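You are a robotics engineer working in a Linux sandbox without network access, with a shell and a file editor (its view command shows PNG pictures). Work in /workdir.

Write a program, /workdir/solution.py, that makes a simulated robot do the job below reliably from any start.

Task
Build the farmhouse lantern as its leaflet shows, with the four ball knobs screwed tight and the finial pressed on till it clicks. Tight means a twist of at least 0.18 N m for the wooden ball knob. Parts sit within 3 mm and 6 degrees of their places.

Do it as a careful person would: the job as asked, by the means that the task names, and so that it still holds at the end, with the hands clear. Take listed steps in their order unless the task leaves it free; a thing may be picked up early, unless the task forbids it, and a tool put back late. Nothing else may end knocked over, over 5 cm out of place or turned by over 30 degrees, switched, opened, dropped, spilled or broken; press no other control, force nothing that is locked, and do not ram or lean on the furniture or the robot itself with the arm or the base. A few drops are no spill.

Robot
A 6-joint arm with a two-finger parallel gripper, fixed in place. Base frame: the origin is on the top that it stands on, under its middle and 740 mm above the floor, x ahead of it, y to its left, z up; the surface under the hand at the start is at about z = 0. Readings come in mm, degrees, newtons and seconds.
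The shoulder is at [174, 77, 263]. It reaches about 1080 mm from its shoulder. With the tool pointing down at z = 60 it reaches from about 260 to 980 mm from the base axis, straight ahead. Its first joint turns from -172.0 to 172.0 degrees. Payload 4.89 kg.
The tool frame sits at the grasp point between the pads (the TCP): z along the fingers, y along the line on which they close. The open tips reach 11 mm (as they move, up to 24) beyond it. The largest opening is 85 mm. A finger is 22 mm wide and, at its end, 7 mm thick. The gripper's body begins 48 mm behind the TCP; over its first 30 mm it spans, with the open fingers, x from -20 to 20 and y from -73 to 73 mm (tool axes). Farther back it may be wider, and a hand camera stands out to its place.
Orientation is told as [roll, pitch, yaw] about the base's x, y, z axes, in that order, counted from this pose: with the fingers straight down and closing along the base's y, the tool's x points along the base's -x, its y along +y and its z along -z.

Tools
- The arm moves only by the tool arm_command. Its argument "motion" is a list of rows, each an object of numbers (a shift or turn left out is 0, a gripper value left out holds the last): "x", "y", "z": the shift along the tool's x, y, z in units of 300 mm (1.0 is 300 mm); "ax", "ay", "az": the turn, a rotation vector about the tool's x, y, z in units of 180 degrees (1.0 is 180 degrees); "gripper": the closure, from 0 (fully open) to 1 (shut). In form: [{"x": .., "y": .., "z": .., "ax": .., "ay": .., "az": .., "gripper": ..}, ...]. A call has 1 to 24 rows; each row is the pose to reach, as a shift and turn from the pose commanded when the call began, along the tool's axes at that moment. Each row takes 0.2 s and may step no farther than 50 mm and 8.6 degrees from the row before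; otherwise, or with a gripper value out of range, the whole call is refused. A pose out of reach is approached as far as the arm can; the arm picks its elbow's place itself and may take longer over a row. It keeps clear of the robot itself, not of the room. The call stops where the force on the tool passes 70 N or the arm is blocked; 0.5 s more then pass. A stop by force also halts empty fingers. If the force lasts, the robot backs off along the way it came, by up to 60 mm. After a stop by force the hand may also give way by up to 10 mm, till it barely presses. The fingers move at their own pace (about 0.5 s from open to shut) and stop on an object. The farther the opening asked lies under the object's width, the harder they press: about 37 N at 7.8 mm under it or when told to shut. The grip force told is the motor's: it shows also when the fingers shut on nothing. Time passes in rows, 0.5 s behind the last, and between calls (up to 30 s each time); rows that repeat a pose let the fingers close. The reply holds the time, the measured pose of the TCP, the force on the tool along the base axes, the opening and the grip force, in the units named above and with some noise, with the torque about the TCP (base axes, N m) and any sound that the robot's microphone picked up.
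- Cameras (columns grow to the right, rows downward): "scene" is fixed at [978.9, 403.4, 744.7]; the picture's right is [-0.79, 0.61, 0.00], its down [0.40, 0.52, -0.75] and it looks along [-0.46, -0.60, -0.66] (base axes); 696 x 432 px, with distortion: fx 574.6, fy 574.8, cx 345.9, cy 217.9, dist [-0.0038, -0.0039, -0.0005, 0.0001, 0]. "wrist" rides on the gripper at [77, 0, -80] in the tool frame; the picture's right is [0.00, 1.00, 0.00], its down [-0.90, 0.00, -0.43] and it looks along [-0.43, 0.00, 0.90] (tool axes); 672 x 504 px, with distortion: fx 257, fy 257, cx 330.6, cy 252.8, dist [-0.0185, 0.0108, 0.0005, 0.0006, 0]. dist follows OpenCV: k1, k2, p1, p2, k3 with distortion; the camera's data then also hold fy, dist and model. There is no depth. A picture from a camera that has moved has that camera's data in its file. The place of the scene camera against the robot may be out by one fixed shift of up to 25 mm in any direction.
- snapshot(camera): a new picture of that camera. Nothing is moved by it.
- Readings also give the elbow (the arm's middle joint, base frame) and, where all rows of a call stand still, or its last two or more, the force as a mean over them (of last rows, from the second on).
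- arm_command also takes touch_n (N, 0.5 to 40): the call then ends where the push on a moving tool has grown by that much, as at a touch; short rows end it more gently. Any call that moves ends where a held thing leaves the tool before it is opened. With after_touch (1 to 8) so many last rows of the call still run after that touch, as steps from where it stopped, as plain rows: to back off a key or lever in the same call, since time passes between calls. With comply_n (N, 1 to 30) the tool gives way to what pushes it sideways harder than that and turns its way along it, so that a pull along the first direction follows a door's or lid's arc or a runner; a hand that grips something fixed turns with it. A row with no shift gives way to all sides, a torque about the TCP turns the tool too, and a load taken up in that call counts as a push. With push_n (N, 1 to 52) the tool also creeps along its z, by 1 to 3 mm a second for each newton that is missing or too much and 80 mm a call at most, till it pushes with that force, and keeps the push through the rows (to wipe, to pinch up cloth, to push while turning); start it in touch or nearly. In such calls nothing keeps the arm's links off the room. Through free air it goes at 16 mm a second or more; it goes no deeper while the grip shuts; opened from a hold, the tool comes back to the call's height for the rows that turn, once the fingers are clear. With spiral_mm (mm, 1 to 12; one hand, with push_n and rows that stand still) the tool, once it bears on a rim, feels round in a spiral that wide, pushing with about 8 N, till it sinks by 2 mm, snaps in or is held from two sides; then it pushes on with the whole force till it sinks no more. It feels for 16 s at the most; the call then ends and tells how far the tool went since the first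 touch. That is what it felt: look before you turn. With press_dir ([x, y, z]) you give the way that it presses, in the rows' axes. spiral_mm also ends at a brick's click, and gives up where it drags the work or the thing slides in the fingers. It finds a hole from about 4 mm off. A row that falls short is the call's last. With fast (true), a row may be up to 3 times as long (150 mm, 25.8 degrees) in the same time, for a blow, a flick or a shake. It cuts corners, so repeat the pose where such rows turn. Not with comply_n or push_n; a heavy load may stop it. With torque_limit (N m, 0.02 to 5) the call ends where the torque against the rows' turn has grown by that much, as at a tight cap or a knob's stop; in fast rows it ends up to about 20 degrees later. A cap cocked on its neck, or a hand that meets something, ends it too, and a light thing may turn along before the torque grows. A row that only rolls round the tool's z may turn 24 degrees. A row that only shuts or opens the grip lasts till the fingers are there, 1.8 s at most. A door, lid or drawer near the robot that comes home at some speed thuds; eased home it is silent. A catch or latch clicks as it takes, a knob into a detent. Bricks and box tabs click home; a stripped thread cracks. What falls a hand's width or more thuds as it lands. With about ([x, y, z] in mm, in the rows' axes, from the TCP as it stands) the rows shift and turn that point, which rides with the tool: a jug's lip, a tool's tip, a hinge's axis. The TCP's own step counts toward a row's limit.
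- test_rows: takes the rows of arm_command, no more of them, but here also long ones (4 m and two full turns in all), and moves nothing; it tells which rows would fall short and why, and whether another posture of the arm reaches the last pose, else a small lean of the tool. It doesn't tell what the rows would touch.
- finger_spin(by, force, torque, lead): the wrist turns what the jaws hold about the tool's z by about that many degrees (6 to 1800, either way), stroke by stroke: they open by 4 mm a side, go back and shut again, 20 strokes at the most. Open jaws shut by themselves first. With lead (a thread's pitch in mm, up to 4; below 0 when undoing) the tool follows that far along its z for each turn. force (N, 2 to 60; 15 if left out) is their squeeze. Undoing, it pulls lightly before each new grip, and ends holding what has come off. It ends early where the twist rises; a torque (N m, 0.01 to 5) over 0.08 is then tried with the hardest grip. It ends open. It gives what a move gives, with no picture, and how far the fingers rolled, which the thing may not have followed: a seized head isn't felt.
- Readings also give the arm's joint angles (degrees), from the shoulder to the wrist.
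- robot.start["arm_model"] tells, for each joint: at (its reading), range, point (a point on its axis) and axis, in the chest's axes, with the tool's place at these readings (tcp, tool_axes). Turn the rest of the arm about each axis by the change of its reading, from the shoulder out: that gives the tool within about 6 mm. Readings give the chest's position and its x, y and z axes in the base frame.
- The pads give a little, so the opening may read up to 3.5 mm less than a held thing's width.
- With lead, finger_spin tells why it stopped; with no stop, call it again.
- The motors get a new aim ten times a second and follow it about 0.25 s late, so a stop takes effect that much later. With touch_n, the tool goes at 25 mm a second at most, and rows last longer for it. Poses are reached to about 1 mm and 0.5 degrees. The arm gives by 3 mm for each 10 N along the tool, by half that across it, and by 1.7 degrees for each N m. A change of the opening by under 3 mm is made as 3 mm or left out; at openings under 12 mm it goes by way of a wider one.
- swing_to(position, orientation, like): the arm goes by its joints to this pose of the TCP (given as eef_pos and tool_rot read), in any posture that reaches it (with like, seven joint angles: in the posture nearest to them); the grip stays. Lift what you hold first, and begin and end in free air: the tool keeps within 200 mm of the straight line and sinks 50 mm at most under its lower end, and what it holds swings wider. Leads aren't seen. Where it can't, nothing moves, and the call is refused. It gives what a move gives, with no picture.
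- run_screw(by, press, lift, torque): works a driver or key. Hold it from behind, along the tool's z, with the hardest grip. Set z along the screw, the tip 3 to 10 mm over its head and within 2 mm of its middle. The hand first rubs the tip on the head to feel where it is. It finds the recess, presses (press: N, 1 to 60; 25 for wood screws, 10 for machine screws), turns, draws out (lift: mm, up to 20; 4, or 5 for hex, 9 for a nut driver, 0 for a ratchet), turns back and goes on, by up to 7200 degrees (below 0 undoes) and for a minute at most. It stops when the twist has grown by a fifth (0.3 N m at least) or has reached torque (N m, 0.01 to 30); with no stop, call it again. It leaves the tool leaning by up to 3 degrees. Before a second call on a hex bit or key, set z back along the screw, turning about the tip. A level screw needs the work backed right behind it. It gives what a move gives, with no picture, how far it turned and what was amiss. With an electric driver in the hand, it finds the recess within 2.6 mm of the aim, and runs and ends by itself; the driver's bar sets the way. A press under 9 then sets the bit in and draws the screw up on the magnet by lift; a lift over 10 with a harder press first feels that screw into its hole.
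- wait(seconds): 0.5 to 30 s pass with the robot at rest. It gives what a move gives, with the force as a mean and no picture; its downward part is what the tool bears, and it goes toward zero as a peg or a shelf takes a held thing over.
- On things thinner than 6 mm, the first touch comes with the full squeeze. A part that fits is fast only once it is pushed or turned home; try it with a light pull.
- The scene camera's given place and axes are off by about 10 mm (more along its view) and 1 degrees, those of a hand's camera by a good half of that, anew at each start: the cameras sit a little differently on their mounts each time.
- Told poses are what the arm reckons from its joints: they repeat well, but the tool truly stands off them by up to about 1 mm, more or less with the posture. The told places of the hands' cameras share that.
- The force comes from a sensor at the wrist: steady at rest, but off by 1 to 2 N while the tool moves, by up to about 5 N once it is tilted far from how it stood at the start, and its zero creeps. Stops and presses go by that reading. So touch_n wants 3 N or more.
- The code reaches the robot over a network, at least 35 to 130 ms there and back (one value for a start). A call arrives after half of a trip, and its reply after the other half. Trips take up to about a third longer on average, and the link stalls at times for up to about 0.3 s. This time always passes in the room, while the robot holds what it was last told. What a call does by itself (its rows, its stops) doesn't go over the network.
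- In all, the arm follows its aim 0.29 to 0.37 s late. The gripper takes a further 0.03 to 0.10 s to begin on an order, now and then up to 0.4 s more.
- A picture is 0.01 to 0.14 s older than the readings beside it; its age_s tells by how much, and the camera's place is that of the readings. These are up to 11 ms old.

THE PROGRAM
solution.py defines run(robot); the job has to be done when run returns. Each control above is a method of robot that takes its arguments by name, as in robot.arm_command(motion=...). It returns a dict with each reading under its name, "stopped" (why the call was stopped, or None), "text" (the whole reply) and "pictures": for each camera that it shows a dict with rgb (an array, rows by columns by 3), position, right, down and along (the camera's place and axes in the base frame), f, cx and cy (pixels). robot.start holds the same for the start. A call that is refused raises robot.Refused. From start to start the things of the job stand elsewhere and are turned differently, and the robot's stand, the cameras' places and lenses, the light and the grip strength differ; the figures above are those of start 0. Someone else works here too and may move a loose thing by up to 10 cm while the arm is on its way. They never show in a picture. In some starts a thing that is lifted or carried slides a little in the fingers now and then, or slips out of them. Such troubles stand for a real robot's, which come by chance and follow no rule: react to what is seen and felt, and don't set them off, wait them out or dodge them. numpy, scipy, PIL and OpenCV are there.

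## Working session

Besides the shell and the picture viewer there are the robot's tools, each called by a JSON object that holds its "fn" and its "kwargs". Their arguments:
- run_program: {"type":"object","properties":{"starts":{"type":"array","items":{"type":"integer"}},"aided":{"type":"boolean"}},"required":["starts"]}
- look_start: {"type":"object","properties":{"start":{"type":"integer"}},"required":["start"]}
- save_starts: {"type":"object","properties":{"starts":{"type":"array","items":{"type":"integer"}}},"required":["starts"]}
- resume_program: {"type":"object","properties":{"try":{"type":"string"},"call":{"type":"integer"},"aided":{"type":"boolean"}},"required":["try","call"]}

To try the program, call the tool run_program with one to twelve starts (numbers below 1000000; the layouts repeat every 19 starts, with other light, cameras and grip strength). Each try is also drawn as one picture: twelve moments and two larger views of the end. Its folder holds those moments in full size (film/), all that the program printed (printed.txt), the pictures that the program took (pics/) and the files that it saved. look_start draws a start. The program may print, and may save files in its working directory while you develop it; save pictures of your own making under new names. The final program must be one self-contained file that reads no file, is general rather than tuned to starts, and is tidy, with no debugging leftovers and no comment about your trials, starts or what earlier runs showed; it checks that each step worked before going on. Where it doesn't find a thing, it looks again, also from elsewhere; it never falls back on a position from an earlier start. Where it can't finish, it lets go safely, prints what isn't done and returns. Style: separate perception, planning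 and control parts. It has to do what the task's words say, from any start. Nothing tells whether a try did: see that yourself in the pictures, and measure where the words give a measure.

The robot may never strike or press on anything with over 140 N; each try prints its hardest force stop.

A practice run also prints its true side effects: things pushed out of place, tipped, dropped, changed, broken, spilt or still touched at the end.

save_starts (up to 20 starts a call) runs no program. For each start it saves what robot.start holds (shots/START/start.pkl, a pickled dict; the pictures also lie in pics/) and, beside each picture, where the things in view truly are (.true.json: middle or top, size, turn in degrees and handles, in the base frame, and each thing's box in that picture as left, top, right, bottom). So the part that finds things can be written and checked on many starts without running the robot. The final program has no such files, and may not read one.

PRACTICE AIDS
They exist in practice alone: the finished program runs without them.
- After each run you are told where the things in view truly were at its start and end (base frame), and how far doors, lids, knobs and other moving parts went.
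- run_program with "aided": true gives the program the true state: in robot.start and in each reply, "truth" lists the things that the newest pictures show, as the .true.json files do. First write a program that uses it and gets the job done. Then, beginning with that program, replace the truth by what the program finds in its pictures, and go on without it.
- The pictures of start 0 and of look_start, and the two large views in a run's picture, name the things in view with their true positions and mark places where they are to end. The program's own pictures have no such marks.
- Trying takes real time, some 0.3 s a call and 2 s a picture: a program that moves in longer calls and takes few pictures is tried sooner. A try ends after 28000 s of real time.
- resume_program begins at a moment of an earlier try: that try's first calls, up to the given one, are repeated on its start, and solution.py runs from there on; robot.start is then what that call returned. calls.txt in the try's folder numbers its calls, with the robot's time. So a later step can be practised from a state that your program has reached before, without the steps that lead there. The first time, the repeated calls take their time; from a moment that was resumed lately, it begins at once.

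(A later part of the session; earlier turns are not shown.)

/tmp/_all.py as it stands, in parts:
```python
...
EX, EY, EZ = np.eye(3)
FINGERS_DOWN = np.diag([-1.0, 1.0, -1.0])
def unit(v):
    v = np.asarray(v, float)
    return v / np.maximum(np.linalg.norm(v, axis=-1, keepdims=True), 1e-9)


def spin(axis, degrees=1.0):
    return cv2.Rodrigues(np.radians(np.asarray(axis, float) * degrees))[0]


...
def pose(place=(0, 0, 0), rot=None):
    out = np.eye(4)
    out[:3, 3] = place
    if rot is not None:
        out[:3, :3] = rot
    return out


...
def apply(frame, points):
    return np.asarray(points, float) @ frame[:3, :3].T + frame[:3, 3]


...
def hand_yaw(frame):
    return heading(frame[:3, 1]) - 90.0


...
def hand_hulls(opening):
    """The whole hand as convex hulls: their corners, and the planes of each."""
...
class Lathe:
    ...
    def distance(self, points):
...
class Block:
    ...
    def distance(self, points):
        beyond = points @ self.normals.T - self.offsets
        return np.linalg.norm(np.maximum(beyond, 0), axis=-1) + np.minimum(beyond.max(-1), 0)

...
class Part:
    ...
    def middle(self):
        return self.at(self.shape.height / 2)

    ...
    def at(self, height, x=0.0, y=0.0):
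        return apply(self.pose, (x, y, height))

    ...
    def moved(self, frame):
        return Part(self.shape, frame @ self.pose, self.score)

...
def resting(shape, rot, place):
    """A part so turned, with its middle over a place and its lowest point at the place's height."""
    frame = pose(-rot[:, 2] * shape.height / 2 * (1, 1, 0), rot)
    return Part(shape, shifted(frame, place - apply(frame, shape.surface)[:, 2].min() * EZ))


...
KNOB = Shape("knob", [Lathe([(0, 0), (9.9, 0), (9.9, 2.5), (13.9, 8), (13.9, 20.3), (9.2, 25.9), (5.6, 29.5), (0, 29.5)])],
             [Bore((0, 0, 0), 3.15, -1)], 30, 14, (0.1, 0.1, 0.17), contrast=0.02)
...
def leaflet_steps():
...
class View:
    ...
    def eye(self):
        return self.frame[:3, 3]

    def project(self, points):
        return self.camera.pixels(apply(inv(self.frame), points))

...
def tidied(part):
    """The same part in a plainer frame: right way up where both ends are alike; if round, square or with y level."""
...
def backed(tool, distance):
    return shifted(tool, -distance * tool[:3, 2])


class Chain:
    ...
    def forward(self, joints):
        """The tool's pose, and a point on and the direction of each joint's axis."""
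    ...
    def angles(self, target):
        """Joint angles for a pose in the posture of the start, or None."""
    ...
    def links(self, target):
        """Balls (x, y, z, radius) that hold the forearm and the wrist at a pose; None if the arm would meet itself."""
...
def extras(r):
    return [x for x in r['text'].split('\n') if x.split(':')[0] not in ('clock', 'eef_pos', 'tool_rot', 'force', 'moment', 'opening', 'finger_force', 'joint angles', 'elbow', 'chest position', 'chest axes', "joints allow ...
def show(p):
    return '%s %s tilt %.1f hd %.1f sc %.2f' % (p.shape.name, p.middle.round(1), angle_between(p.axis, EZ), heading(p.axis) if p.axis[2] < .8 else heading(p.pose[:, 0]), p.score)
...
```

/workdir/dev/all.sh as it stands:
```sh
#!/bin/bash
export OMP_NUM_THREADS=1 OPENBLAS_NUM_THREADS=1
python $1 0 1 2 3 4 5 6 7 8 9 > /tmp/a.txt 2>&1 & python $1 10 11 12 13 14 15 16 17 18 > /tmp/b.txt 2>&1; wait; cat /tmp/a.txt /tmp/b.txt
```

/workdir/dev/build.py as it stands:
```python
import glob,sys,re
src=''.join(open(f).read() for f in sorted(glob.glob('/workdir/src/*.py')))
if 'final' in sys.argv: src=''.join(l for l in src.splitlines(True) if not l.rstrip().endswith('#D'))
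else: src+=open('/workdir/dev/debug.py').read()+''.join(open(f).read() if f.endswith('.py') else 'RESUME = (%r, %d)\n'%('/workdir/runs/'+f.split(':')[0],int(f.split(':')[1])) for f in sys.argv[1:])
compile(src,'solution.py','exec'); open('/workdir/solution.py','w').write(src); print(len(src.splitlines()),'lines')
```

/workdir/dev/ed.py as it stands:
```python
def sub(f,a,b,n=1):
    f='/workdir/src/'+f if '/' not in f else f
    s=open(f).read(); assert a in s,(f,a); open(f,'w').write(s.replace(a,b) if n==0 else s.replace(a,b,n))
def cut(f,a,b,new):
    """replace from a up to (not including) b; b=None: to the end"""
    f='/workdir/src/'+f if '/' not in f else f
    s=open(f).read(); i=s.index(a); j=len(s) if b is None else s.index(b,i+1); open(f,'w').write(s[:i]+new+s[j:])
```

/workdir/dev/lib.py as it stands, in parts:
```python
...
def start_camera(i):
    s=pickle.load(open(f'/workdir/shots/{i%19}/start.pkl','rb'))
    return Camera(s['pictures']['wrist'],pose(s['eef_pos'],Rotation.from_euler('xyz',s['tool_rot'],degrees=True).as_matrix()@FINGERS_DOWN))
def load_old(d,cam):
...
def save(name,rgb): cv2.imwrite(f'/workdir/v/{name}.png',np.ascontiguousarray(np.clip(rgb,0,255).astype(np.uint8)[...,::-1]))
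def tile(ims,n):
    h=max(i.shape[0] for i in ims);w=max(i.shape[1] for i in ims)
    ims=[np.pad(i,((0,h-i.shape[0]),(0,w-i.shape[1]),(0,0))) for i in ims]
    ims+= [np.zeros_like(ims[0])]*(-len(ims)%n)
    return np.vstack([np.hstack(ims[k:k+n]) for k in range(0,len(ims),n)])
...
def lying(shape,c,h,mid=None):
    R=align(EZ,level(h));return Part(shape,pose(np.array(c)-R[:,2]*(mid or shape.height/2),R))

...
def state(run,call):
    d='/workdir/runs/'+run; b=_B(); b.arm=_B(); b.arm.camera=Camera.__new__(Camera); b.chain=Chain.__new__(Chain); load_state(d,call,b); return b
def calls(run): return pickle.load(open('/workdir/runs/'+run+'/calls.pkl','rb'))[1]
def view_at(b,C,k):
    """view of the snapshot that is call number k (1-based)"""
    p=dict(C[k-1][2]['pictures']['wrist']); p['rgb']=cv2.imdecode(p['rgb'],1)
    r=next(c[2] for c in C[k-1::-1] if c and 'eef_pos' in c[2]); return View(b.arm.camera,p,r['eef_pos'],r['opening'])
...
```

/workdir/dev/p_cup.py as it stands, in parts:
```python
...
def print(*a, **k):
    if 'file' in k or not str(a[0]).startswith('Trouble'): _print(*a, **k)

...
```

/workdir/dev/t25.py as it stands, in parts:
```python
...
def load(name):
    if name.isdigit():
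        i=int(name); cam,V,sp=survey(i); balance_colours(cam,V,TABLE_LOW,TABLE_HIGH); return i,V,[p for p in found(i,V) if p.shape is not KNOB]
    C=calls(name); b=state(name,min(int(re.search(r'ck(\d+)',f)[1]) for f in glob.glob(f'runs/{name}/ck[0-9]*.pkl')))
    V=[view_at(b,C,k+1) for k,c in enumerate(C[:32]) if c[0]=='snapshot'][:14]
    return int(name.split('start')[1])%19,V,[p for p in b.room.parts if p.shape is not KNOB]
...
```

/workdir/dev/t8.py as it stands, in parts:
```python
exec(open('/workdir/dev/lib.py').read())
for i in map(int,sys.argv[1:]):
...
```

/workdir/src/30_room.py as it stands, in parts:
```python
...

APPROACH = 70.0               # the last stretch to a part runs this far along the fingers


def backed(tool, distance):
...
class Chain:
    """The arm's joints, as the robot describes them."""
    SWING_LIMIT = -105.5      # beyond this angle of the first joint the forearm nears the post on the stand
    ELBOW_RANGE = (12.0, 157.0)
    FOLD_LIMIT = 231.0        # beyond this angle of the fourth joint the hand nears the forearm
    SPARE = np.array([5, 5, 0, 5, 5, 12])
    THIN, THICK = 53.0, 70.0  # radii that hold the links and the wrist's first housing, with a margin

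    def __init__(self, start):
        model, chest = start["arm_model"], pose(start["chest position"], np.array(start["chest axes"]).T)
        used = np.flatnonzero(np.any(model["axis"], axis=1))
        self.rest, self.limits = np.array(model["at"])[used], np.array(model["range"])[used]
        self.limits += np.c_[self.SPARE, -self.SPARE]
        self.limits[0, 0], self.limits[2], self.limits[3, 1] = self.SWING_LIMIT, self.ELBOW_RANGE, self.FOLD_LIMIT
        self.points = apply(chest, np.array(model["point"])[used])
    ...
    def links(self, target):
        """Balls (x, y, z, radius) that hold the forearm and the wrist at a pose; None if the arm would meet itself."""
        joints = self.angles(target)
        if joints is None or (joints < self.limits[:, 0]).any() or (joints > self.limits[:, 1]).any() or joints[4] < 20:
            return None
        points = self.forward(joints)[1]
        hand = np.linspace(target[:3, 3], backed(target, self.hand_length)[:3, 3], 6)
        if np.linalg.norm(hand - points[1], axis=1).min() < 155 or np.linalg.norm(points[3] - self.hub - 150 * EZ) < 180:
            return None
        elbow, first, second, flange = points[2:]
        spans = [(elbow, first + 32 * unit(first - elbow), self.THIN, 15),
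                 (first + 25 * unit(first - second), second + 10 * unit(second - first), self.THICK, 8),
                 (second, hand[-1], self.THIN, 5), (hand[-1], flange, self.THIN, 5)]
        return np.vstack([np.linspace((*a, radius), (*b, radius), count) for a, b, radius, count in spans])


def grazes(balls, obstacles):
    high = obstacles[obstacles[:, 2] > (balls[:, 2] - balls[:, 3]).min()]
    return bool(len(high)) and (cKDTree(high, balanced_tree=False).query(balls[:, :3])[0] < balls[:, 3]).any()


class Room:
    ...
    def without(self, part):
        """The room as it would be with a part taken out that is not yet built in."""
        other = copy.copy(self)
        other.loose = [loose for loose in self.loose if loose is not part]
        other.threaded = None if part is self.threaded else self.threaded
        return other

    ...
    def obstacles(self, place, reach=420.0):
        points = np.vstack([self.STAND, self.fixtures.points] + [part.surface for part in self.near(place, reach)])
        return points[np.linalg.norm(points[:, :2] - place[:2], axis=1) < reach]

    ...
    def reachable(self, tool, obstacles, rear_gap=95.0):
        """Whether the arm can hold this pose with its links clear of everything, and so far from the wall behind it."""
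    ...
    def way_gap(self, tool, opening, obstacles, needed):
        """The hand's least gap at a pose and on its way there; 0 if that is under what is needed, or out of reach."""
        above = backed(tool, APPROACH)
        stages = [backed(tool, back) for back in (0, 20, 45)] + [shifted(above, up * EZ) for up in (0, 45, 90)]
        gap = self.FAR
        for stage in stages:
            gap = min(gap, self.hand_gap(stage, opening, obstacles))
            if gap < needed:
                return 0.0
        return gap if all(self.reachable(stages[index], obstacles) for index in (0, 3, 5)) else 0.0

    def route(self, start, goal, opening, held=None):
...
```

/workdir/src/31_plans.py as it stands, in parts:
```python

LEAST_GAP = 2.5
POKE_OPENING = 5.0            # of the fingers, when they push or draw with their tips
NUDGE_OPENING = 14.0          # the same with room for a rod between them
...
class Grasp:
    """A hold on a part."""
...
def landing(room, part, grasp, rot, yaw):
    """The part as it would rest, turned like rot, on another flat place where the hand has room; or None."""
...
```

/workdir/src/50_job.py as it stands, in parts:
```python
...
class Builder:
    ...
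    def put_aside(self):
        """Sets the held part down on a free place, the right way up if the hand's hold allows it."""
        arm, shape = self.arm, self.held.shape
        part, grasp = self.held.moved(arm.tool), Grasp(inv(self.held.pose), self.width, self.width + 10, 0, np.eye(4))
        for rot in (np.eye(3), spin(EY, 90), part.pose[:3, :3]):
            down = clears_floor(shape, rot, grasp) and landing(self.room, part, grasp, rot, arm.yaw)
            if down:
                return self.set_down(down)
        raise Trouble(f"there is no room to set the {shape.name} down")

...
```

```bash
cd /workdir && grep "\] spin" runs/047_start11/log.txt | cut -c1-250; python - <<'EOF'
import pickle
C=pickle.load(open('/workdir/runs/047_start11/calls.pkl','rb'))[1]
for k,c in enumerate(C):
    if k>880 and c[0]=='snapshot':
        t=c[2].get('truth'); 
        print(k+1,list(c[2].keys())[:8] if k<900 else '',type(t).__name__, [(x['centre'],x['yaw']) for x in (t if isinstance(t,list) else []) if 'knob' in x.get('name','')] if isinstance(t,list) else (str(t)[:300]))
EOF
```

```text
[573] spin 1440 0.26 [ 428.7 -199.4  210.3] -194.3 F [0.6, -0.6, -0.6] M [0.05, 0.07, 0.05] op 41.9 None ['fingers rolled: 1110.0', 'strokes: 7']
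[575] spin 1440 0.26 [ 429.4 -199.2  208. ] -193.9 F [0.8, -0.2, -0.3] M [-0.02, 0.11, 0.05] op 41.9 None ['fingers rolled: 900.0', 'strokes: 6']
[577] spin 1440 0.26 [ 429.9 -199.4  207.1] -30.8 F [1.0, -0.5, -0.1] M [0.03, 0.15, 0.06] op 41.9 the twist at the wrist rose to the torque asked for ['fingers rolled: 181.0', 'strokes: 5']
[605] spin 1440 0.26 [ 328.9 -200.7  210. ] -208.5 F [0.1, -0.3, -0.1] M [-0.02, 0.03, 0.05] op 41.6 None ['fingers rolled: 1050.0', 'strokes: 7']
[607] spin 1440 0.26 [ 328.8 -200.3  207.2] -209.0 F [0.3, -0.1, 0.1] M [-0.04, 0.04, 0.06] op 41.6 None ['fingers rolled: 900.0', 'strokes: 6']
[609] spin 1440 0.26 [ 329.  -200.   205.9] 6.0 F [0.6, -0.6, -0.1] M [0.04, 0.06, 0.05] op 41.9 the twist at the wrist rose to the torque asked for ['fingers rolled: 256.0', 'strokes: 5']
[783] spin 1440 0.26 [ 330.8 -299.   210.4] -213.7 F [0.5, -0.5, 0.1] M [0.01, 0.06, 0.04] op 41.9 None ['fingers rolled: 1160.0', 'strokes: 7']
[785] spin 1440 0.26 [ 329.9 -300.1  207.9] -214.1 F [0.1, -0.8, 0.1] M [0.07, 0.0, 0.05] op 41.6 None ['fingers rolled: 900.0', 'strokes: 6']
[787] spin 1440 0.26 [ 330.7 -300.6  207.2] -157.4 F [0.3, -0.7, -0.2] M [0.06, 0.04, 0.04] op 41.9 the twist at the wrist rose to the torque asked for ['fingers rolled: 131.0', 'strokes: 3']
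[836] spin 1440 0.26 [ 430.7 -297.9  211. ] -208.2 F [0.3, -0.5, -0.1] M [0.0, 0.03, 0.05] op 41.6 None ['fingers rolled: 900.0', 'strokes: 6']
[838] spin 1440 0.26 [ 430.4 -298.9  208.3] -208.0 F [0.1, 0.2, 0.1] M [-0.08, 0.01, 0.04] op 41.9 None ['fingers rolled: 900.0', 'strokes: 6']
[840] spin 1440 0.26 [ 431.1 -299.2  208.7] -82.0 F [0.4, -0.7, 0.0] M [0.05, 0.06, 0.05] op 41.6 the twist at the wrist rose to the torque asked for ['fingers rolled: 391.0', 'strokes: 6']
[917] spin 180 0.18 [ 429.  -198.9  208.7] -119.5 F [0.1, -0.9, -0.2] M [0.09, 0.02, 0.07] op 41.9 the twist at the wrist rose to the torque asked for ['fingers rolled: 0.0', 'strokes: 2']
[925] spin 180 0.18 [ 330.3 -201.2  209.4] -40.8 F [-0.1, -0.7, -0.5] M [0.06, -0.03, 0.05] op 41.9 the twist at the wrist rose to the torque asked for ['fingers rolled: 145.0', 'strokes: 4']
[933] spin 180 0.18 [ 331.3 -301.1  209.4] 8.2 F [0.4, -0.9, -0.2] M [0.08, 0.04, 0.08] op 41.9 the twist at the wrist rose to the torque asked for ['fingers rolled: 0.0', 'strokes: 2']
[941] spin 180 0.18 [ 433.  -299.3  209.4] -22.8 F [-0.4, -0.9, 0.2] M [0.07, -0.07, 0.07] op 41.9 the twist at the wrist rose to the torque asked for ['fingers rolled: 0.0', 'strokes: 2']
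884 ['stopped', 'text', 'taken', 'truth', 'pictures'] list []
887 ['stopped', 'text', 'taken', 'truth', 'pictures'] list []
890 ['stopped', 'text', 'taken', 'truth', 'pictures'] list []
894 ['stopped', 'text', 'taken', 'truth', 'pictures'] list []
899 ['stopped', 'text', 'taken', 'truth', 'pictures'] list []
912  list []
915  list []
920  list []
923  list []
928  list []
931  list []
936  list []
939  list []
944  list []
```

```bash
cd /workdir && cat > dev/t71.py <<'EOF'
exec(open('/workdir/dev/lib.py').read())
run='047_start11'; C=calls(run); b=state(run,612)
cks=sorted(int(f[-7:-4]) for f in glob.glob(f'/workdir/runs/{run}/ck???.pkl')); b2=state(run,cks[-1])
seat=b2.room.seat(leaflet_steps()[16]); ims=[]
for k in (611,912,915,920,923,928,931,936,939,944):
    if C[k-1][0]!='snapshot': print(k,C[k-1][0]); continue
    v=view_at(b,C,k); c=seat.at(24); n=240
    u,w=np.meshgrid(np.linspace(-19,19,n),np.linspace(19,-19,n))
    r2=u**2+w**2; z=np.sqrt(np.maximum(14.5**2-r2,0))
    P=seat.at(15)+np.dstack([u,w,z]); o=cv2.remap(v.rgb,v.project(P).astype('f4'),None,cv2.INTER_CUBIC).astype(float)
    m=r2<13**2; o=np.clip((o-o[m].mean(0))*3+128,0,255).astype(np.uint8); cv2.putText(o,str(k),(3,16),0,.6,(255,0,0),2); ims.append(o)
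save('a',tile(ims,5))
# forearm
room=b.room; r=C[653][2]; print(r['text'][-260:], r['joint angles'], r['elbow'])
tool=pose(r['eef_pos'],Rotation.from_euler('xyz',r['tool_rot'],degrees=True).as_matrix()@FINGERS_DOWN)
L=room.chain.links(tool); print(room.chain.angles(tool))
for p in room.lantern:
    d=p.distance(L[:,:3],200); i=d.argmin()
    if d[i]<80: print(p.shape.name,p.middle.round(),'ball',i,L[i].round(),'dist %.1f'%d[i])
EOF
export OMP_NUM_THREADS=1 OPENBLAS_NUM_THREADS=1; python dev/t71.py
```

```text
611 arm_command
g, up to 8 N
chest position: [0.3, -0.1, 262.9]
chest axes: [[1.0, 0.0, 0.0], [0.0, 1.0, 0.0], [0.0, 0.0, 1.0]]
stopped in row 7: the force on the tool changed by as much as was asked; the commanded pose now lies on the row's line, as far along as the tool got [-20.4, 57.1, 0.0, 102.4, 186.1, 140.2, -123.3] [396.9, -118.0, 493.9]
[ -20.38   57.16  102.18  186.02  140.19 -123.32]
spindle [ 430. -200.   98.] ball 15 [ 517. -189.  127.   70.] dist 75.6
rail [ 431. -250.  146.] ball 11 [ 506. -158.  182.   53.] dist 75.9
rail [ 380. -201.  160.] ball 11 [ 506. -158.  182.   53.] dist 70.6
roof [ 381. -250.  195.] ball 15 [ 517. -189.  127.   70.] dist 59.6
knob [ 430. -199.  189.] ball 10 [ 496. -155.  210.   53.] dist 67.7
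```

View /workdir/v/a.png

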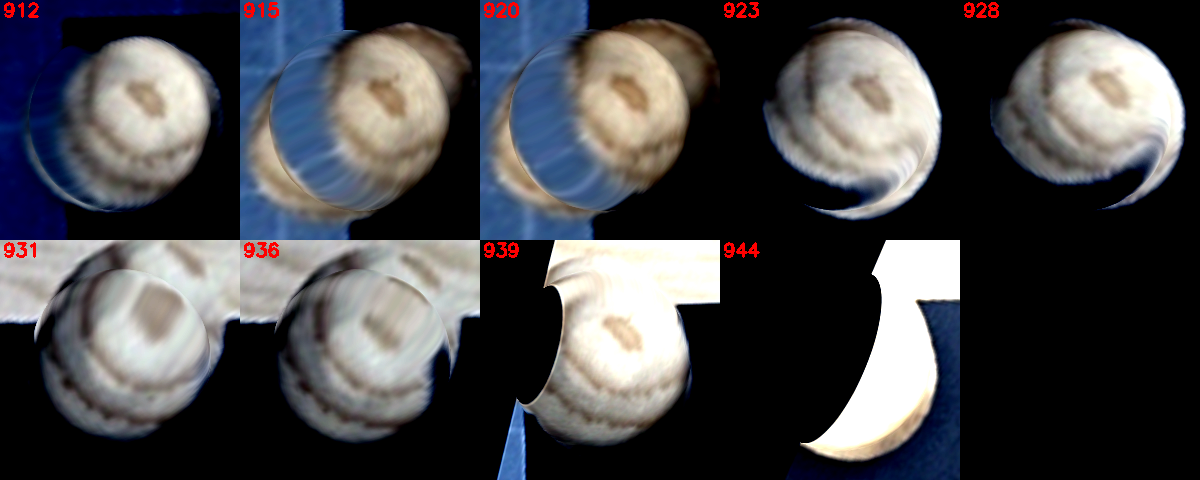

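```bash
cd /workdir && grep -o "^\[[0-9]*\]\|the [a-z ]* leant on [a-z ]*, up to [0-9]* N" /dev/null; for f in runs/*/log.txt; do grep -H "leant on" $f | sed -E 's/^runs\/([^/]*)\/log.txt:(\[[0-9]+\]).*(the [a-z ]+ leant on[^]]*).*/\1 \2 \3/' | cut -c1-140; done | head -40; grep -l "leant on" runs/*/calls.txt | wc -l
```

```text
013_start4 [306] the wrist leant on something, up to 73 N', 'hardest press of base, trunk or arm so far: 72 N', 'stops so far: 1', 'stopped 
021_start21 [971] the forearm leant on something, up to 6 N'
021_start21 [974] the forearm leant on something, up to 4 N'
021_start30 [1201] the forearm leant on something, up to 33 N', 'heard: snap'
021_start30 [1202] the forearm leant on something, up to 7 N'
021_start30 [1203] the forearm leant on something, up to 6 N'
021_start30 [1220] the forearm leant on something, up to 45 N'
021_start30 [1221] the forearm leant on something, up to 10 N'
021_start30 [1222] the forearm leant on something, up to 6 N'
022_start13 [659] the forearm leant on something, up to 38 N'
022_start13 [661] the forearm leant on something, up to 78 N'
022_start13 [695] the forearm leant on something, up to 20 N'
022_start13 [697] the forearm leant on something, up to 63 N'
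022_start13 [698] the forearm leant on something, up to 63 N'
022_start13 [700] the forearm leant on something, up to 11 N'
022_start13 [754] the forearm leant on something, up to 12 N'
022_start13 [755] the forearm leant on something, up to 11 N'
022_start13 [757] the forearm leant on something, up to 11 N'
022_start9 [594] the forearm leant on something, up to 26 N'
022_start9 [595] the forearm leant on something, up to 26 N'
022_start9 [597] the forearm leant on something, up to 22 N'
047_start11 [654] the forearm leant on something, up to 8 N'
047_start11 [656] the forearm leant on something, up to 5 N'
0
```

```bash
cd /workdir && cat > dev/t72.py <<'EOF'
exec(open('/workdir/dev/lib.py').read())
rows=[]
for d in sorted(glob.glob('/workdir/runs/0[2-4]*_start*')):
    run=d.split('/')[-1]
    if int(run[:3])<22 or int(run[:3]) in (32,45): continue
    cks=sorted(int(f[-7:-4]) for f in glob.glob(d+'/ck???.pkl'))
    if not cks or not os.path.exists(d+'/calls.pkl'): continue
    try: C=calls(run); b=state(run,cks[-1])
    except Exception as e: continue
    ch=b.room.chain; steps=leaflet_steps(); n_last=len(b.room.built)
    trees={}
    for k,c in enumerate(C):
        if not c or c[0]!='arm_command': continue
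        n=n_last-sum(q>k for q in cks)
        if n<0: continue
        r=c[2]; j=np.array(r['joint angles'])[[0,1,3,4,5,6]]
        _,P,A=ch.forward(j); e,f,s=P[2],P[3],P[4]
        if f[2]>330: continue
        if n not in trees:
            ck=max([q for q in cks if q<=k] or [cks[0]]); base=state(run,ck).room.base
            trees[n]=np.vstack([base.surface]+[apply(base.pose@st.seat,st.shape.surface) for st in steps[:n]])
        S=trees[n]; a=unit(e-f); l=unit(f-s); l=unit(l-(l@a)*a); m=np.cross(a,l)
        Q=(S-f)@np.array([a,l,m]).T
        dist=np.linalg.norm(Q-np.c_[np.clip(Q[:,0],0,392),0*Q[:,1:]],axis=1); i=dist.argmin()
        if dist[i]<115: rows.append((run,k+1,'leant on' in r['text'],Q[dist<115][::3],dist[i],Q[i]))
pickle.dump(rows,open('/tmp/fore.pkl','wb'))
for r in rows:
    if r[2]: print(r[0],r[1],'%.0f'%r[4],r[5].round())
print('no contact')
for r in sorted([r for r in rows if not r[2]],key=lambda r:r[4])[:25]: print(r[0],r[1],'%.0f'%r[4],r[5].round())
EOF
export OMP_NUM_THREADS=1 OPENBLAS_NUM_THREADS=1; time timeout 560 python dev/t72.py
```

```text
022_start13 659 113 [  22.  -36. -107.]
022_start13 695 113 [  23.  -35. -108.]
022_start13 697 113 [  57.  -36. -108.]
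022_start13 698 109 [  90.  -39. -102.]
022_start9 594 60 [ 46.   7. -60.]
022_start9 595 60 [ 46.   7. -60.]
022_start9 597 72 [ 29.   6. -72.]
047_start11 654 63 [ 68.  43. -46.]
047_start11 656 90 [ 18.  65. -62.]
no contact
022_start4 695 59 [122.   5. -59.]
022_start4 696 59 [122.   5. -59.]
022_start35 366 65 [ -3.  56. -32.]
022_start35 367 65 [ -3.  56. -32.]
022_start4 694 66 [ 91.  -7. -66.]
047_start11 653 68 [ 42.  42. -53.]
022_start9 593 71 [ 23.  18. -69.]
022_start10 450 73 [-24.  -5. -69.]
022_start4 698 73 [106.   5. -73.]
022_start37 712 74 [-58.  -2. -47.]
022_start37 713 74 [-58.  -2. -47.]
028_start90 734 75 [ 37.  35. -66.]
028_start90 735 75 [ 37.  35. -66.]
034_start16 301 76 [-41.   2. -64.]
034_start16 302 76 [-41.   2. -64.]
022_start4 692 76 [ 57. -21. -73.]
039_start8 958 77 [ -6. -23. -73.]
039_start8 959 77 [ -6. -23. -73.]
030_start96 545 78 [ 74.   1. -78.]
030_start96 546 78 [ 74.   1. -78.]
023_start49 831 78 [-43.   8. -64.]
023_start49 830 78 [-43.   9. -64.]
047_start14 665 78 [ 60.  71. -32.]
047_start14 666 78 [ 60.  71. -32.]
022_start37 725 78 [-61.  -7. -48.]
real	0m18.780s
user	0m12.725s
sys	0m3.091s
```

```bash
cd /workdir && cat > /tmp/e.py <<'EOF'
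exec(open('dev/ed.py').read())
sub('30_room.py', '''        spans = [(elbow, first + 32 * unit(first - elbow), self.THIN, 15),
''', '''        spans = [(elbow, first + 32 * unit(first - elbow), self.THIN, 15),
                 (first, first + 80 * unit(elbow - first), self.THICK, 4),
''')
sub('30_room.py', "# radii that hold the links and the wrist's first housing, with a margin", "# radii that hold the links, and the housing where forearm and wrist meet, with a margin")
sub('30_room.py', '''        """The hand's least gap at a pose and on its way there; 0 if that is under what is needed, or out of reach."""''',
'''        """The hand's least gap at a pose and on its way there; 0 if that is under what is needed, or out of reach.
        It counts as narrow where a link comes close to something tall."""''')
sub('30_room.py', '''        return gap if all(self.reachable(stages[index], obstacles) for index in (0, 3, 5)) else 0.0
''', '''        if not all(self.reachable(stages[index], obstacles) for index in (0, 3, 5)):
            return 0.0
        if grazes(self.chain.links(tool) + (0, 0, 0, 20), obstacles[obstacles[:, 2] > self.TALLEST_LOOSE]):
            gap = min(gap, 4.0)
        return gap if gap >= needed else 0.0
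''')
EOF
python /tmp/e.py; cat > dev/t73.py <<'EOF'
exec(open('/workdir/dev/lib.py').read())
run='047_start11'; C=calls(run); b=state(run,612); room=b.room
def tool_at(k):
    r=C[k-1][2]; return pose(r['eef_pos'],Rotation.from_euler('xyz',r['tool_rot'],degrees=True).as_matrix()@FINGERS_DOWN)
knob=min([p for p in room.loose if p.shape is KNOB],key=lambda p:np.linalg.norm(p.middle-(760,-489,14))); room=room.without(knob)
part=tidied(lying(KNOB,(701.3,-286.2,22.8),-90.6)); held=part.moved(inv(tool_at(649)))
print(held.pose)
for k in (669,681,693):
    p=held.moved(tool_at(k)); grasp=Grasp(inv(held.pose),27.5,37.5,0,np.eye(4))
    for rot in (np.eye(3), spin(EY, 90), p.pose[:3, :3]):
        t=time.time(); low=apply(resting(KNOB, rot, np.zeros(3)).pose @ grasp.hand, hand_hulls(28)[0])[:, 2].min()
        d=landing(room,p,grasp,rot,hand_yaw(tool_at(k))); print(k,'low %.1f'%low,d and show(d),'%.1fs'%(time.time()-t))
EOF
export OMP_NUM_THREADS=1 OPENBLAS_NUM_THREADS=1; python dev/t73.py; awk '/===== 17 knob/,/===== 18 knob/' runs/047_start11/log.txt | cut -c1-200 | grep -v "rows" | tail -14
```

```text
[[  0.58   0.     0.82 -12.8 ]
 [  0.    -1.    -0.     0.04]
 [  0.82   0.    -0.58  23.84]
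 [  0.     0.     0.     1.  ]]
669 low 0.8 knob [ 602.7 -264.    24. ] tilt 0.0 hd -120.0 sc 0.00 0.1s
669 low -0.4 knob [ 602.7 -264.    22.9] tilt 90.0 hd -90.0 sc 0.00 0.1s
669 low -3.0 None 3.8s
681 low 0.8 knob [ 602.7 -264.    24. ] tilt 0.0 hd -120.0 sc 0.00 0.1s
681 low -0.4 knob [ 602.7 -264.    22.9] tilt 90.0 hd -90.0 sc 0.00 0.1s
681 low -2.4 None 3.8s
693 low 0.8 knob [ 602.7 -264.    24. ] tilt 0.0 hd -120.0 sc 0.00 0.1s
693 low -0.4 knob [ 602.7 -264.    22.9] tilt 90.0 hd -90.0 sc 0.00 0.1s
693 low -1.9 None 3.9s
[754] lantern base [ 379.9 -249.6   97.3] tilt 0.3 hd 1.3 sc 0.71 -> base [ 379.9 -249.7   97.5] tilt 0.3 hd 1.3 sc 0.73 4
[757] down [-0.31 -0.44  1.34]
[768] examine knob [ 602.7 -264.    26.5] tilt 21.0 hd -104.9 sc 1.00 -> knob [ 603.7 -258.7   23.9] tilt 0.0 hd -0.0 sc 0.76 3
[768] plan knob [ 603.7 -258.7   23.9] tilt 0.0 hd -0.0 sc 0.76 merit 14 lean 0 None
[771] pregrasp knob [ 603.7 -258.7   23.9] tilt 0.0 hd -0.0 sc 0.76 -> knob [ 603.9 -258.4   23.7] tilt 0.1 hd 0.0 sc 0.80
[775] gripped 0.60 28.0 [-0.29  0.25 -0.26]
[780] pin 0.81 [-1.01 -0.49  0.  ]
[780] sight held 0.69 [-0.13  0.25 32.31] [ 0.56  0.25 -1.17] [0.01 0.02 0.  ] base 0.63 [-0.76  0.2  -0.  ] [-0.06  0.05  0.06]
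[782] left 6.75 rise 12.0 short 0 [-0.4   0.11  6.75]
[783] spin 1440 0.26 [ 330.8 -299.   210.4] -213.7 F [0.5, -0.5, 0.1] M [0.01, 0.06, 0.04] op 41.9 None ['fingers rolled: 1160.0', 'strokes: 7']
[785] spin 1440 0.26 [ 329.9 -300.1  207.9] -214.1 F [0.1, -0.8, 0.1] M [0.07, 0.0, 0.05] op 41.6 None ['fingers rolled: 900.0', 'strokes: 6']
[787] spin 1440 0.26 [ 330.7 -300.6  207.2] -157.4 F [0.3, -0.7, -0.2] M [0.06, 0.04, 0.04] op 41.9 the twist at the wrist rose to the torque asked for ['fingers rolled: 131.0', 'strokes: 3']
[790] placed 0.81 [-0.42 -0.85 -0.6 ] 0.53
[790] ===== 18 knob [ 50. -50. 166.] clock 1679.2
```

```bash
cd /workdir && cat > /tmp/e.py <<'EOF'
exec(open('dev/ed.py').read())
sub('50_job.py', '''        """Sets the held part down on a free place, the right way up if the hand's hold allows it."""
        arm, shape = self.arm, self.held.shape
        part, grasp = self.held.moved(arm.tool), Grasp(inv(self.held.pose), self.width, self.width + 10, 0, np.eye(4))
        for rot in (np.eye(3), spin(EY, 90), part.pose[:3, :3]):
''', '''        """Sets the held part down on a free place, upright if the hold allows it; the fingers may touch down first."""
        arm, shape, part = self.arm, self.held.shape, self.held.moved(self.arm.tool)
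        for slack, rot in itertools.product((4, 10), (np.eye(3), spin(EY, 90), part.pose[:3, :3])):
            grasp = Grasp(backed(inv(self.held.pose), slack), self.width, self.width + 10, 0, np.eye(4))
''')
EOF
python /tmp/e.py; for s in 5 17; do grep -v "\] rows\|\] test" runs/047_start$s/log.txt | grep -B4 -A5 TROUBLE | cut -c1-210; echo ------; done
```

```text
[140] gripped 0.83 23.9 [-0.47  0.26 -0.07]
[146] sight held 0.86 [ 0.01  0.25 27.29] [-0.42  0.25 -0.1 ] [0.11 0.23 0.15] base 0.71 [ 0.49 -0.69 -0.01] [0.36 0.23 0.26]
[148] left 66.93 rise 142.0 short 69.0 [-0.03 -0.27 66.93]
[151] placed 0.86 [-0.11 -0.03  8.07] 2.93
[151] TROUBLE the rail is not firmly on its seat
[166] lantern base [ 429.1 -254.7   97.3] tilt 0.1 hd 0.1 sc 0.74 -> base [ 429. -255.   97.] tilt 0.0 hd 0.0 sc 0.74 4
[175] placed 0.74 [-0.49 -0.08  7.06] 4.81
[175] nudge [ 379.06 -313.59   97.18] [ 379.05 -313.6    85.32] [-0.    0.42 -0.91]
[181] placed 0.87 [-0.38 -0.07  0.93] 0.46
[181] ===== 5 rail [50. -0. 36.] clock 271.1
--
[357] examine rail [ 244.  -227.2   15.4] tilt 0.6 hd 1.1 sc 0.87 -> rail [ 243.9 -226.9   15.8] tilt 0.1 hd 1.0 sc 0.87 2
[357] plan rail [ 243.9 -226.9   15.8] tilt 0.1 hd 1.0 sc 0.87 merit 9 lean 0 None
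[361] pregrasp rail [ 243.9 -226.9   15.8] tilt 0.1 hd 1.0 sc 0.87 -> rail [ 244.3 -226.6   15.9] tilt 0.1 hd 1.0 sc 0.86
[365] gripped 0.10 0.0 [-0.43 -3.2  -0.01]
[365] TROUBLE the rail was missed
[380] lantern base [ 428.7 -254.8   97.3] tilt 0.3 hd -0.0 sc 0.74 -> base [ 429.3 -255.    97.4] tilt 0.2 hd 0.2 sc 0.71 4
[392] examine rail [ 260.7 -116.8   12.7] tilt 10.6 hd 18.0 sc 0.85 -> rail [ 260.8 -116.6   12.8] tilt 11.7 hd 18.3 sc 0.83 4
[392] examine rail [ 244.3 -226.6   15.9] tilt 0.1 hd 1.0 sc 0.87 -> rail [ 256.  -234.7    5.3] tilt 11.6 hd -0.3 sc 0.00 4
[392] look about [ 243.87 -226.93    0.  ] ['rail [ 267.5 -275.8   16.3] tilt 0.3 hd 176.2 sc 0.86']
[398] examine rail [ 267.5 -275.8   16.3] tilt 0.3 hd 176.2 sc 0.86 -> rail [ 267.6 -275.7   16. ] tilt 0.2 hd 176.2 sc 0.82 2
------
[418] spin 1440 0.26 [511.8 -70.9 205.9] -177.78 F [-0.1, 0.9, -0.7] M [-0.14, -0.03, -0.01] op 41.6 None ['fingers rolled: 1130.0', 'strokes: 7']
[420] spin 1440 0.26 [512.1 -70.4 202.5] -178.3 F [-0.1, 0.1, -0.4] M [-0.04, -0.02, -0.02] op 41.6 None ['fingers rolled: 900.0', 'strokes: 6']
[422] spin 1440 0.26 [512.  -71.1 203.1] -106.9 F [0.1, 0.4, -0.4] M [-0.07, 0.03, -0.02] op 41.6 the twist at the wrist rose to the torque asked for ['fingers rolled: 126.0', 'strokes: 3']
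[425] placed 0.74 [ 2.42  1.57 -1.29] 1.93
[425] TROUBLE the knob is not firmly on its seat
[437] lantern base [ 483.1 -140.5   95.9] tilt 2.7 hd 22.5 sc 0.67 -> base [ 483.9 -136.8   97.6] tilt 3.1 hd 21.5 sc 0.62 4
[446] placed 0.79 [ 0.22 -0.32 -0.77] 0.91
[446] ===== 16 knob [-50.  50. 166.] clock 780.0
[455] examine knob [ 815.  -422.9   25.4] tilt 0.0 hd 0.0 sc 0.60 -> knob [ 816.2 -424.9   24. ] tilt 0.0 hd -0.0 sc 0.59 3
[455] plan knob [ 816.2 -424.9   24. ] tilt 0.0 hd -0.0 sc 0.59 merit 14 lean 0 None
--
[601] down [-0.31 -0.16  1.13]
[609] examine finial [ 677. -370.   20.] tilt 90.0 hd 60.0 sc 1.00 -> finial [ 676.6 -370.2   21.9] tilt 89.4 hd 60.6 sc 0.79 2
[609] plan finial [ 676.6 -370.2   21.9] tilt 89.4 hd 60.6 sc 0.79 merit 19 lean 50 finial [ 652. -345.   30.] tilt 0.0 hd 60.0 sc 0.00
[612] pregrasp finial [ 676.6 -370.2   21.9] tilt 89.4 hd 60.6 sc 0.79 -> finial [ 674.9 -376.    22.1] tilt 89.3 hd 58.6 sc 0.26
[612] TROUBLE the finial is no longer where it was
[627] lantern base [ 485.6 -137.1   97.9] tilt 2.7 hd 21.5 sc 0.62 -> base [ 484.3 -136.5   97.5] tilt 3.0 hd 21.5 sc 0.62 4
[639] examine finial [ 676.6 -370.2   21.9] tilt 89.4 hd 60.6 sc 0.79 -> finial [ 676.7 -370.    22. ] tilt 85.9 hd 60.5 sc 0.71 4
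[639] look about [ 676.59 -370.22    0.  ] []
[645] examine finial [ 676.7 -370.    22. ] tilt 85.9 hd 60.5 sc 0.71 -> finial [ 676.9 -370.3   20.9] tilt 91.1 hd 60.2 sc 0.75 2
[645] plan finial [ 676.9 -370.3   20.9] tilt 91.1 hd 60.2 sc 0.75 merit 18 lean 46 finial [ 652. -345.   30.] tilt 0.0 hd 60.0 sc 0.00
[648] pregrasp finial [ 676.9 -370.3   20.9] tilt 91.1 hd 60.2 sc 0.75 -> finial [ 676.2 -369.7   20.7] tilt 91.0 hd 61.7 sc 0.27
[648] TROUBLE the finial is no longer where it was
[663] lantern base [ 484.3 -136.5   97.5] tilt 3.0 hd 21.5 sc 0.62 -> base [ 484.3 -136.5   97.7] tilt 2.9 hd 21.5 sc 0.62 4
[675] examine finial [ 676.9 -370.3   20.9] tilt 91.1 hd 60.2 sc 0.75 -> finial [ 676.7 -370.1   22.6] tilt 85.5 hd 60.4 sc 0.68 4
[675] look about [ 676.88 -370.33    0.  ] []
[681] examine finial [ 676.7 -370.1   22.6] tilt 85.5 hd 60.4 sc 0.68 -> finial [ 676.6 -370.5   21.1] tilt 91.4 hd 60.3 sc 0.75 2
[681] plan finial [ 676.6 -370.5   21.1] tilt 91.4 hd 60.3 sc 0.75 merit 18 lean 46 finial [ 652. -345.   30.] tilt 0.0 hd 60.0 sc 0.00
------
```

```bash
cd /workdir; dev/all.sh dev/t8.py | sed 's/cu14 ca14 ra14\/84 ra14\/84 ra14\/69 ra14\/69 sp14 sp14 sp14/../' | cut -c1-250; python dev/build.py
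```

```text
0 38s cu14 ca14 ra14/84 ra14/84 ra14/69 ra11/69 sp14 sp14 sp14 sp14 ra10 ra3 ra14 ra>0(2,l12)14 ro14 kn14 kn14 kn14 kn>0(10,l11)14 fi>90(21,l0)>0(18,l40)14
1 30s .. sp14 ra10 ra10 ra1 ra10 ro10 kn14 kn14 kn14 kn8 fi>0(18,l40)14
2 36s .. sp14 ra14 ra14 ra10 ra>0(-5,l12)14 ro>0(6,l23)14 kn14 kn14 kn14 kn14 fi>90(21,l0)>0(16,l35)14
3 27s .. sp14 ra10 ra10 ra7 ra>0(-10,l24)14 ro10 kn14 kn14 kn14 kn14 fi>90(18,l0)>0(18,l40)14
4 33s .. sp14 ra10 ra10 ra10 ra0 ro14 kn14 kn14 kn14 kn8 fi>0(17,l34)14
5 33s .. sp14 ra14 ra10 ra10 ra>0(6,l29)14 ro>0(-2,l42)14 kn14 kn14 kn14 kn14 fi>0(17,l33)14
6 18s .. sp14 ra14 ra14 ra14 ra9 ro14 kn14 kn14 kn14 kn14 fi>90(14,l0)>0(17,l40)14
7 36s .. sp14 ra14 ra8 ra10 ra1 ro>0(6,l23)14 kn14 kn14 kn14 kn>0(10,l11)14 fi>0(17,l38)14
8 35s .. sp14 ra14 ra14 ra-3 ra>0(6,l23)14 ro>0(6,l23)14 kn14 kn14 kn14 kn14 fi>0(16,l34)14
9 38s cu14 ca14 ra14/84 ra12/84 ra14/69 ra14/69 sp14 sp14 sp14 sp14 ra10 ra10 ra10 ra10 ro>0(2,l29)14 kn14 kn14 kn14 kn8 fi>90(21,l0)>0(17,l40)8
10 31s cu8 ca14 ra14/84 ra14/84 ra14/69 ra10/69 sp14 sp14 sp14 sp14 ra10 ra10 ra10 ra10 ro>0(6,l23)14 kn14 kn14 kn14 kn8 fi>90(21,l0)>0(16,l35)14
11 69s .. sp>90(16,l20)>0(11,l35)14 ra14 ra10 ra>0(0,l20)14 raTOW([184.24 -64.15  40.79] [86.6 50.   0. ] rail [232.1 -59.4   7. ] tilt 0.0 hd 54.6 sc 0.00 12s)>0(-2,l48)14 ro>0(6,l23)14 kn14 kn14 kn2 kn>90(20,l0)>0(19,l50)14 fi>90(20,l0)>0(17,l40)14
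12 23s .. sp14 ra14 ra13 ra10 ra7 ro>0(6,l23)14 kn14 kn14 kn>0(19,l45)14 kn>0(18,l45)14 fi>0(16,l40)14
13 34s .. sp14 ra14 ra14 ra10 ra7 ro10 kn14 kn14 kn14 kn>0(6,l24)14 fi>90(21,l0)>0(18,l45)14
14 58s .. sp>0(10,l11)14 ra11 ra10 ra-1 ra>0(3,l23)14 ro>0(-2,l47)14 kn14 kn14 kn14 kn14 fi>90(20,l0)>0(9,l54)14
15 28s cu14 ca14 ra14/84 ra12/84 ra14/69 ra14/69 sp14 sp14 sp14 sp>0(10,l11)14 ra14 ra12 ra>0(1,l16)14 ra>45(14,l0)14 ro10 kn14 kn14 kn14 knNONE fi>0(17,l35)14
16 28s .. sp14 ra14 ra10 ra6 ra>46(7,l14)14 ro10 kn14 kn14 kn14 kn>89(14,l0)>0(18,l34)14 fi>90(21,l0)>0(16,l35)14
17 25s .. sp14 ra14 ra14 ra14 ra14 ro10 kn14 kn14 kn14 kn>0(10,l11)14 fi>90(20,l0)>0(17,l40)14
18 35s cu14 ca14 ra14/84 ra14/84 ra14/69 ra10/69 sp14 sp14 sp14 sp14 ra10 ra10 ra10 ra>0(1,l18)14 ro10 kn14 kn14 kn14 kn14 fi>90(20,l0)>0(18,l45)14
2413 lines
```

```bash
cd /workdir && cat > /tmp/e.py <<'EOF'
exec(open('dev/ed.py').read())
sub('30_room.py', "            gap = min(gap, 4.0)\n", "            gap = (min(gap, 10) + LEAST_GAP) / 2\n")
sub('30_room.py', "APPROACH = 70.0               # the last stretch to a part runs this far along the fingers\n",
 "APPROACH = 70.0               # the last stretch to a part runs this far along the fingers\nLEAST_GAP = 2.5               # between the hand and what it passes\n")
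sub('31_plans.py', "LEAST_GAP = 2.5\n", "")
EOF
python /tmp/e.py && python dev/build.py && rm -rf src_bak12 && cp -r src src_bak12
```

```text
2413 lines
```

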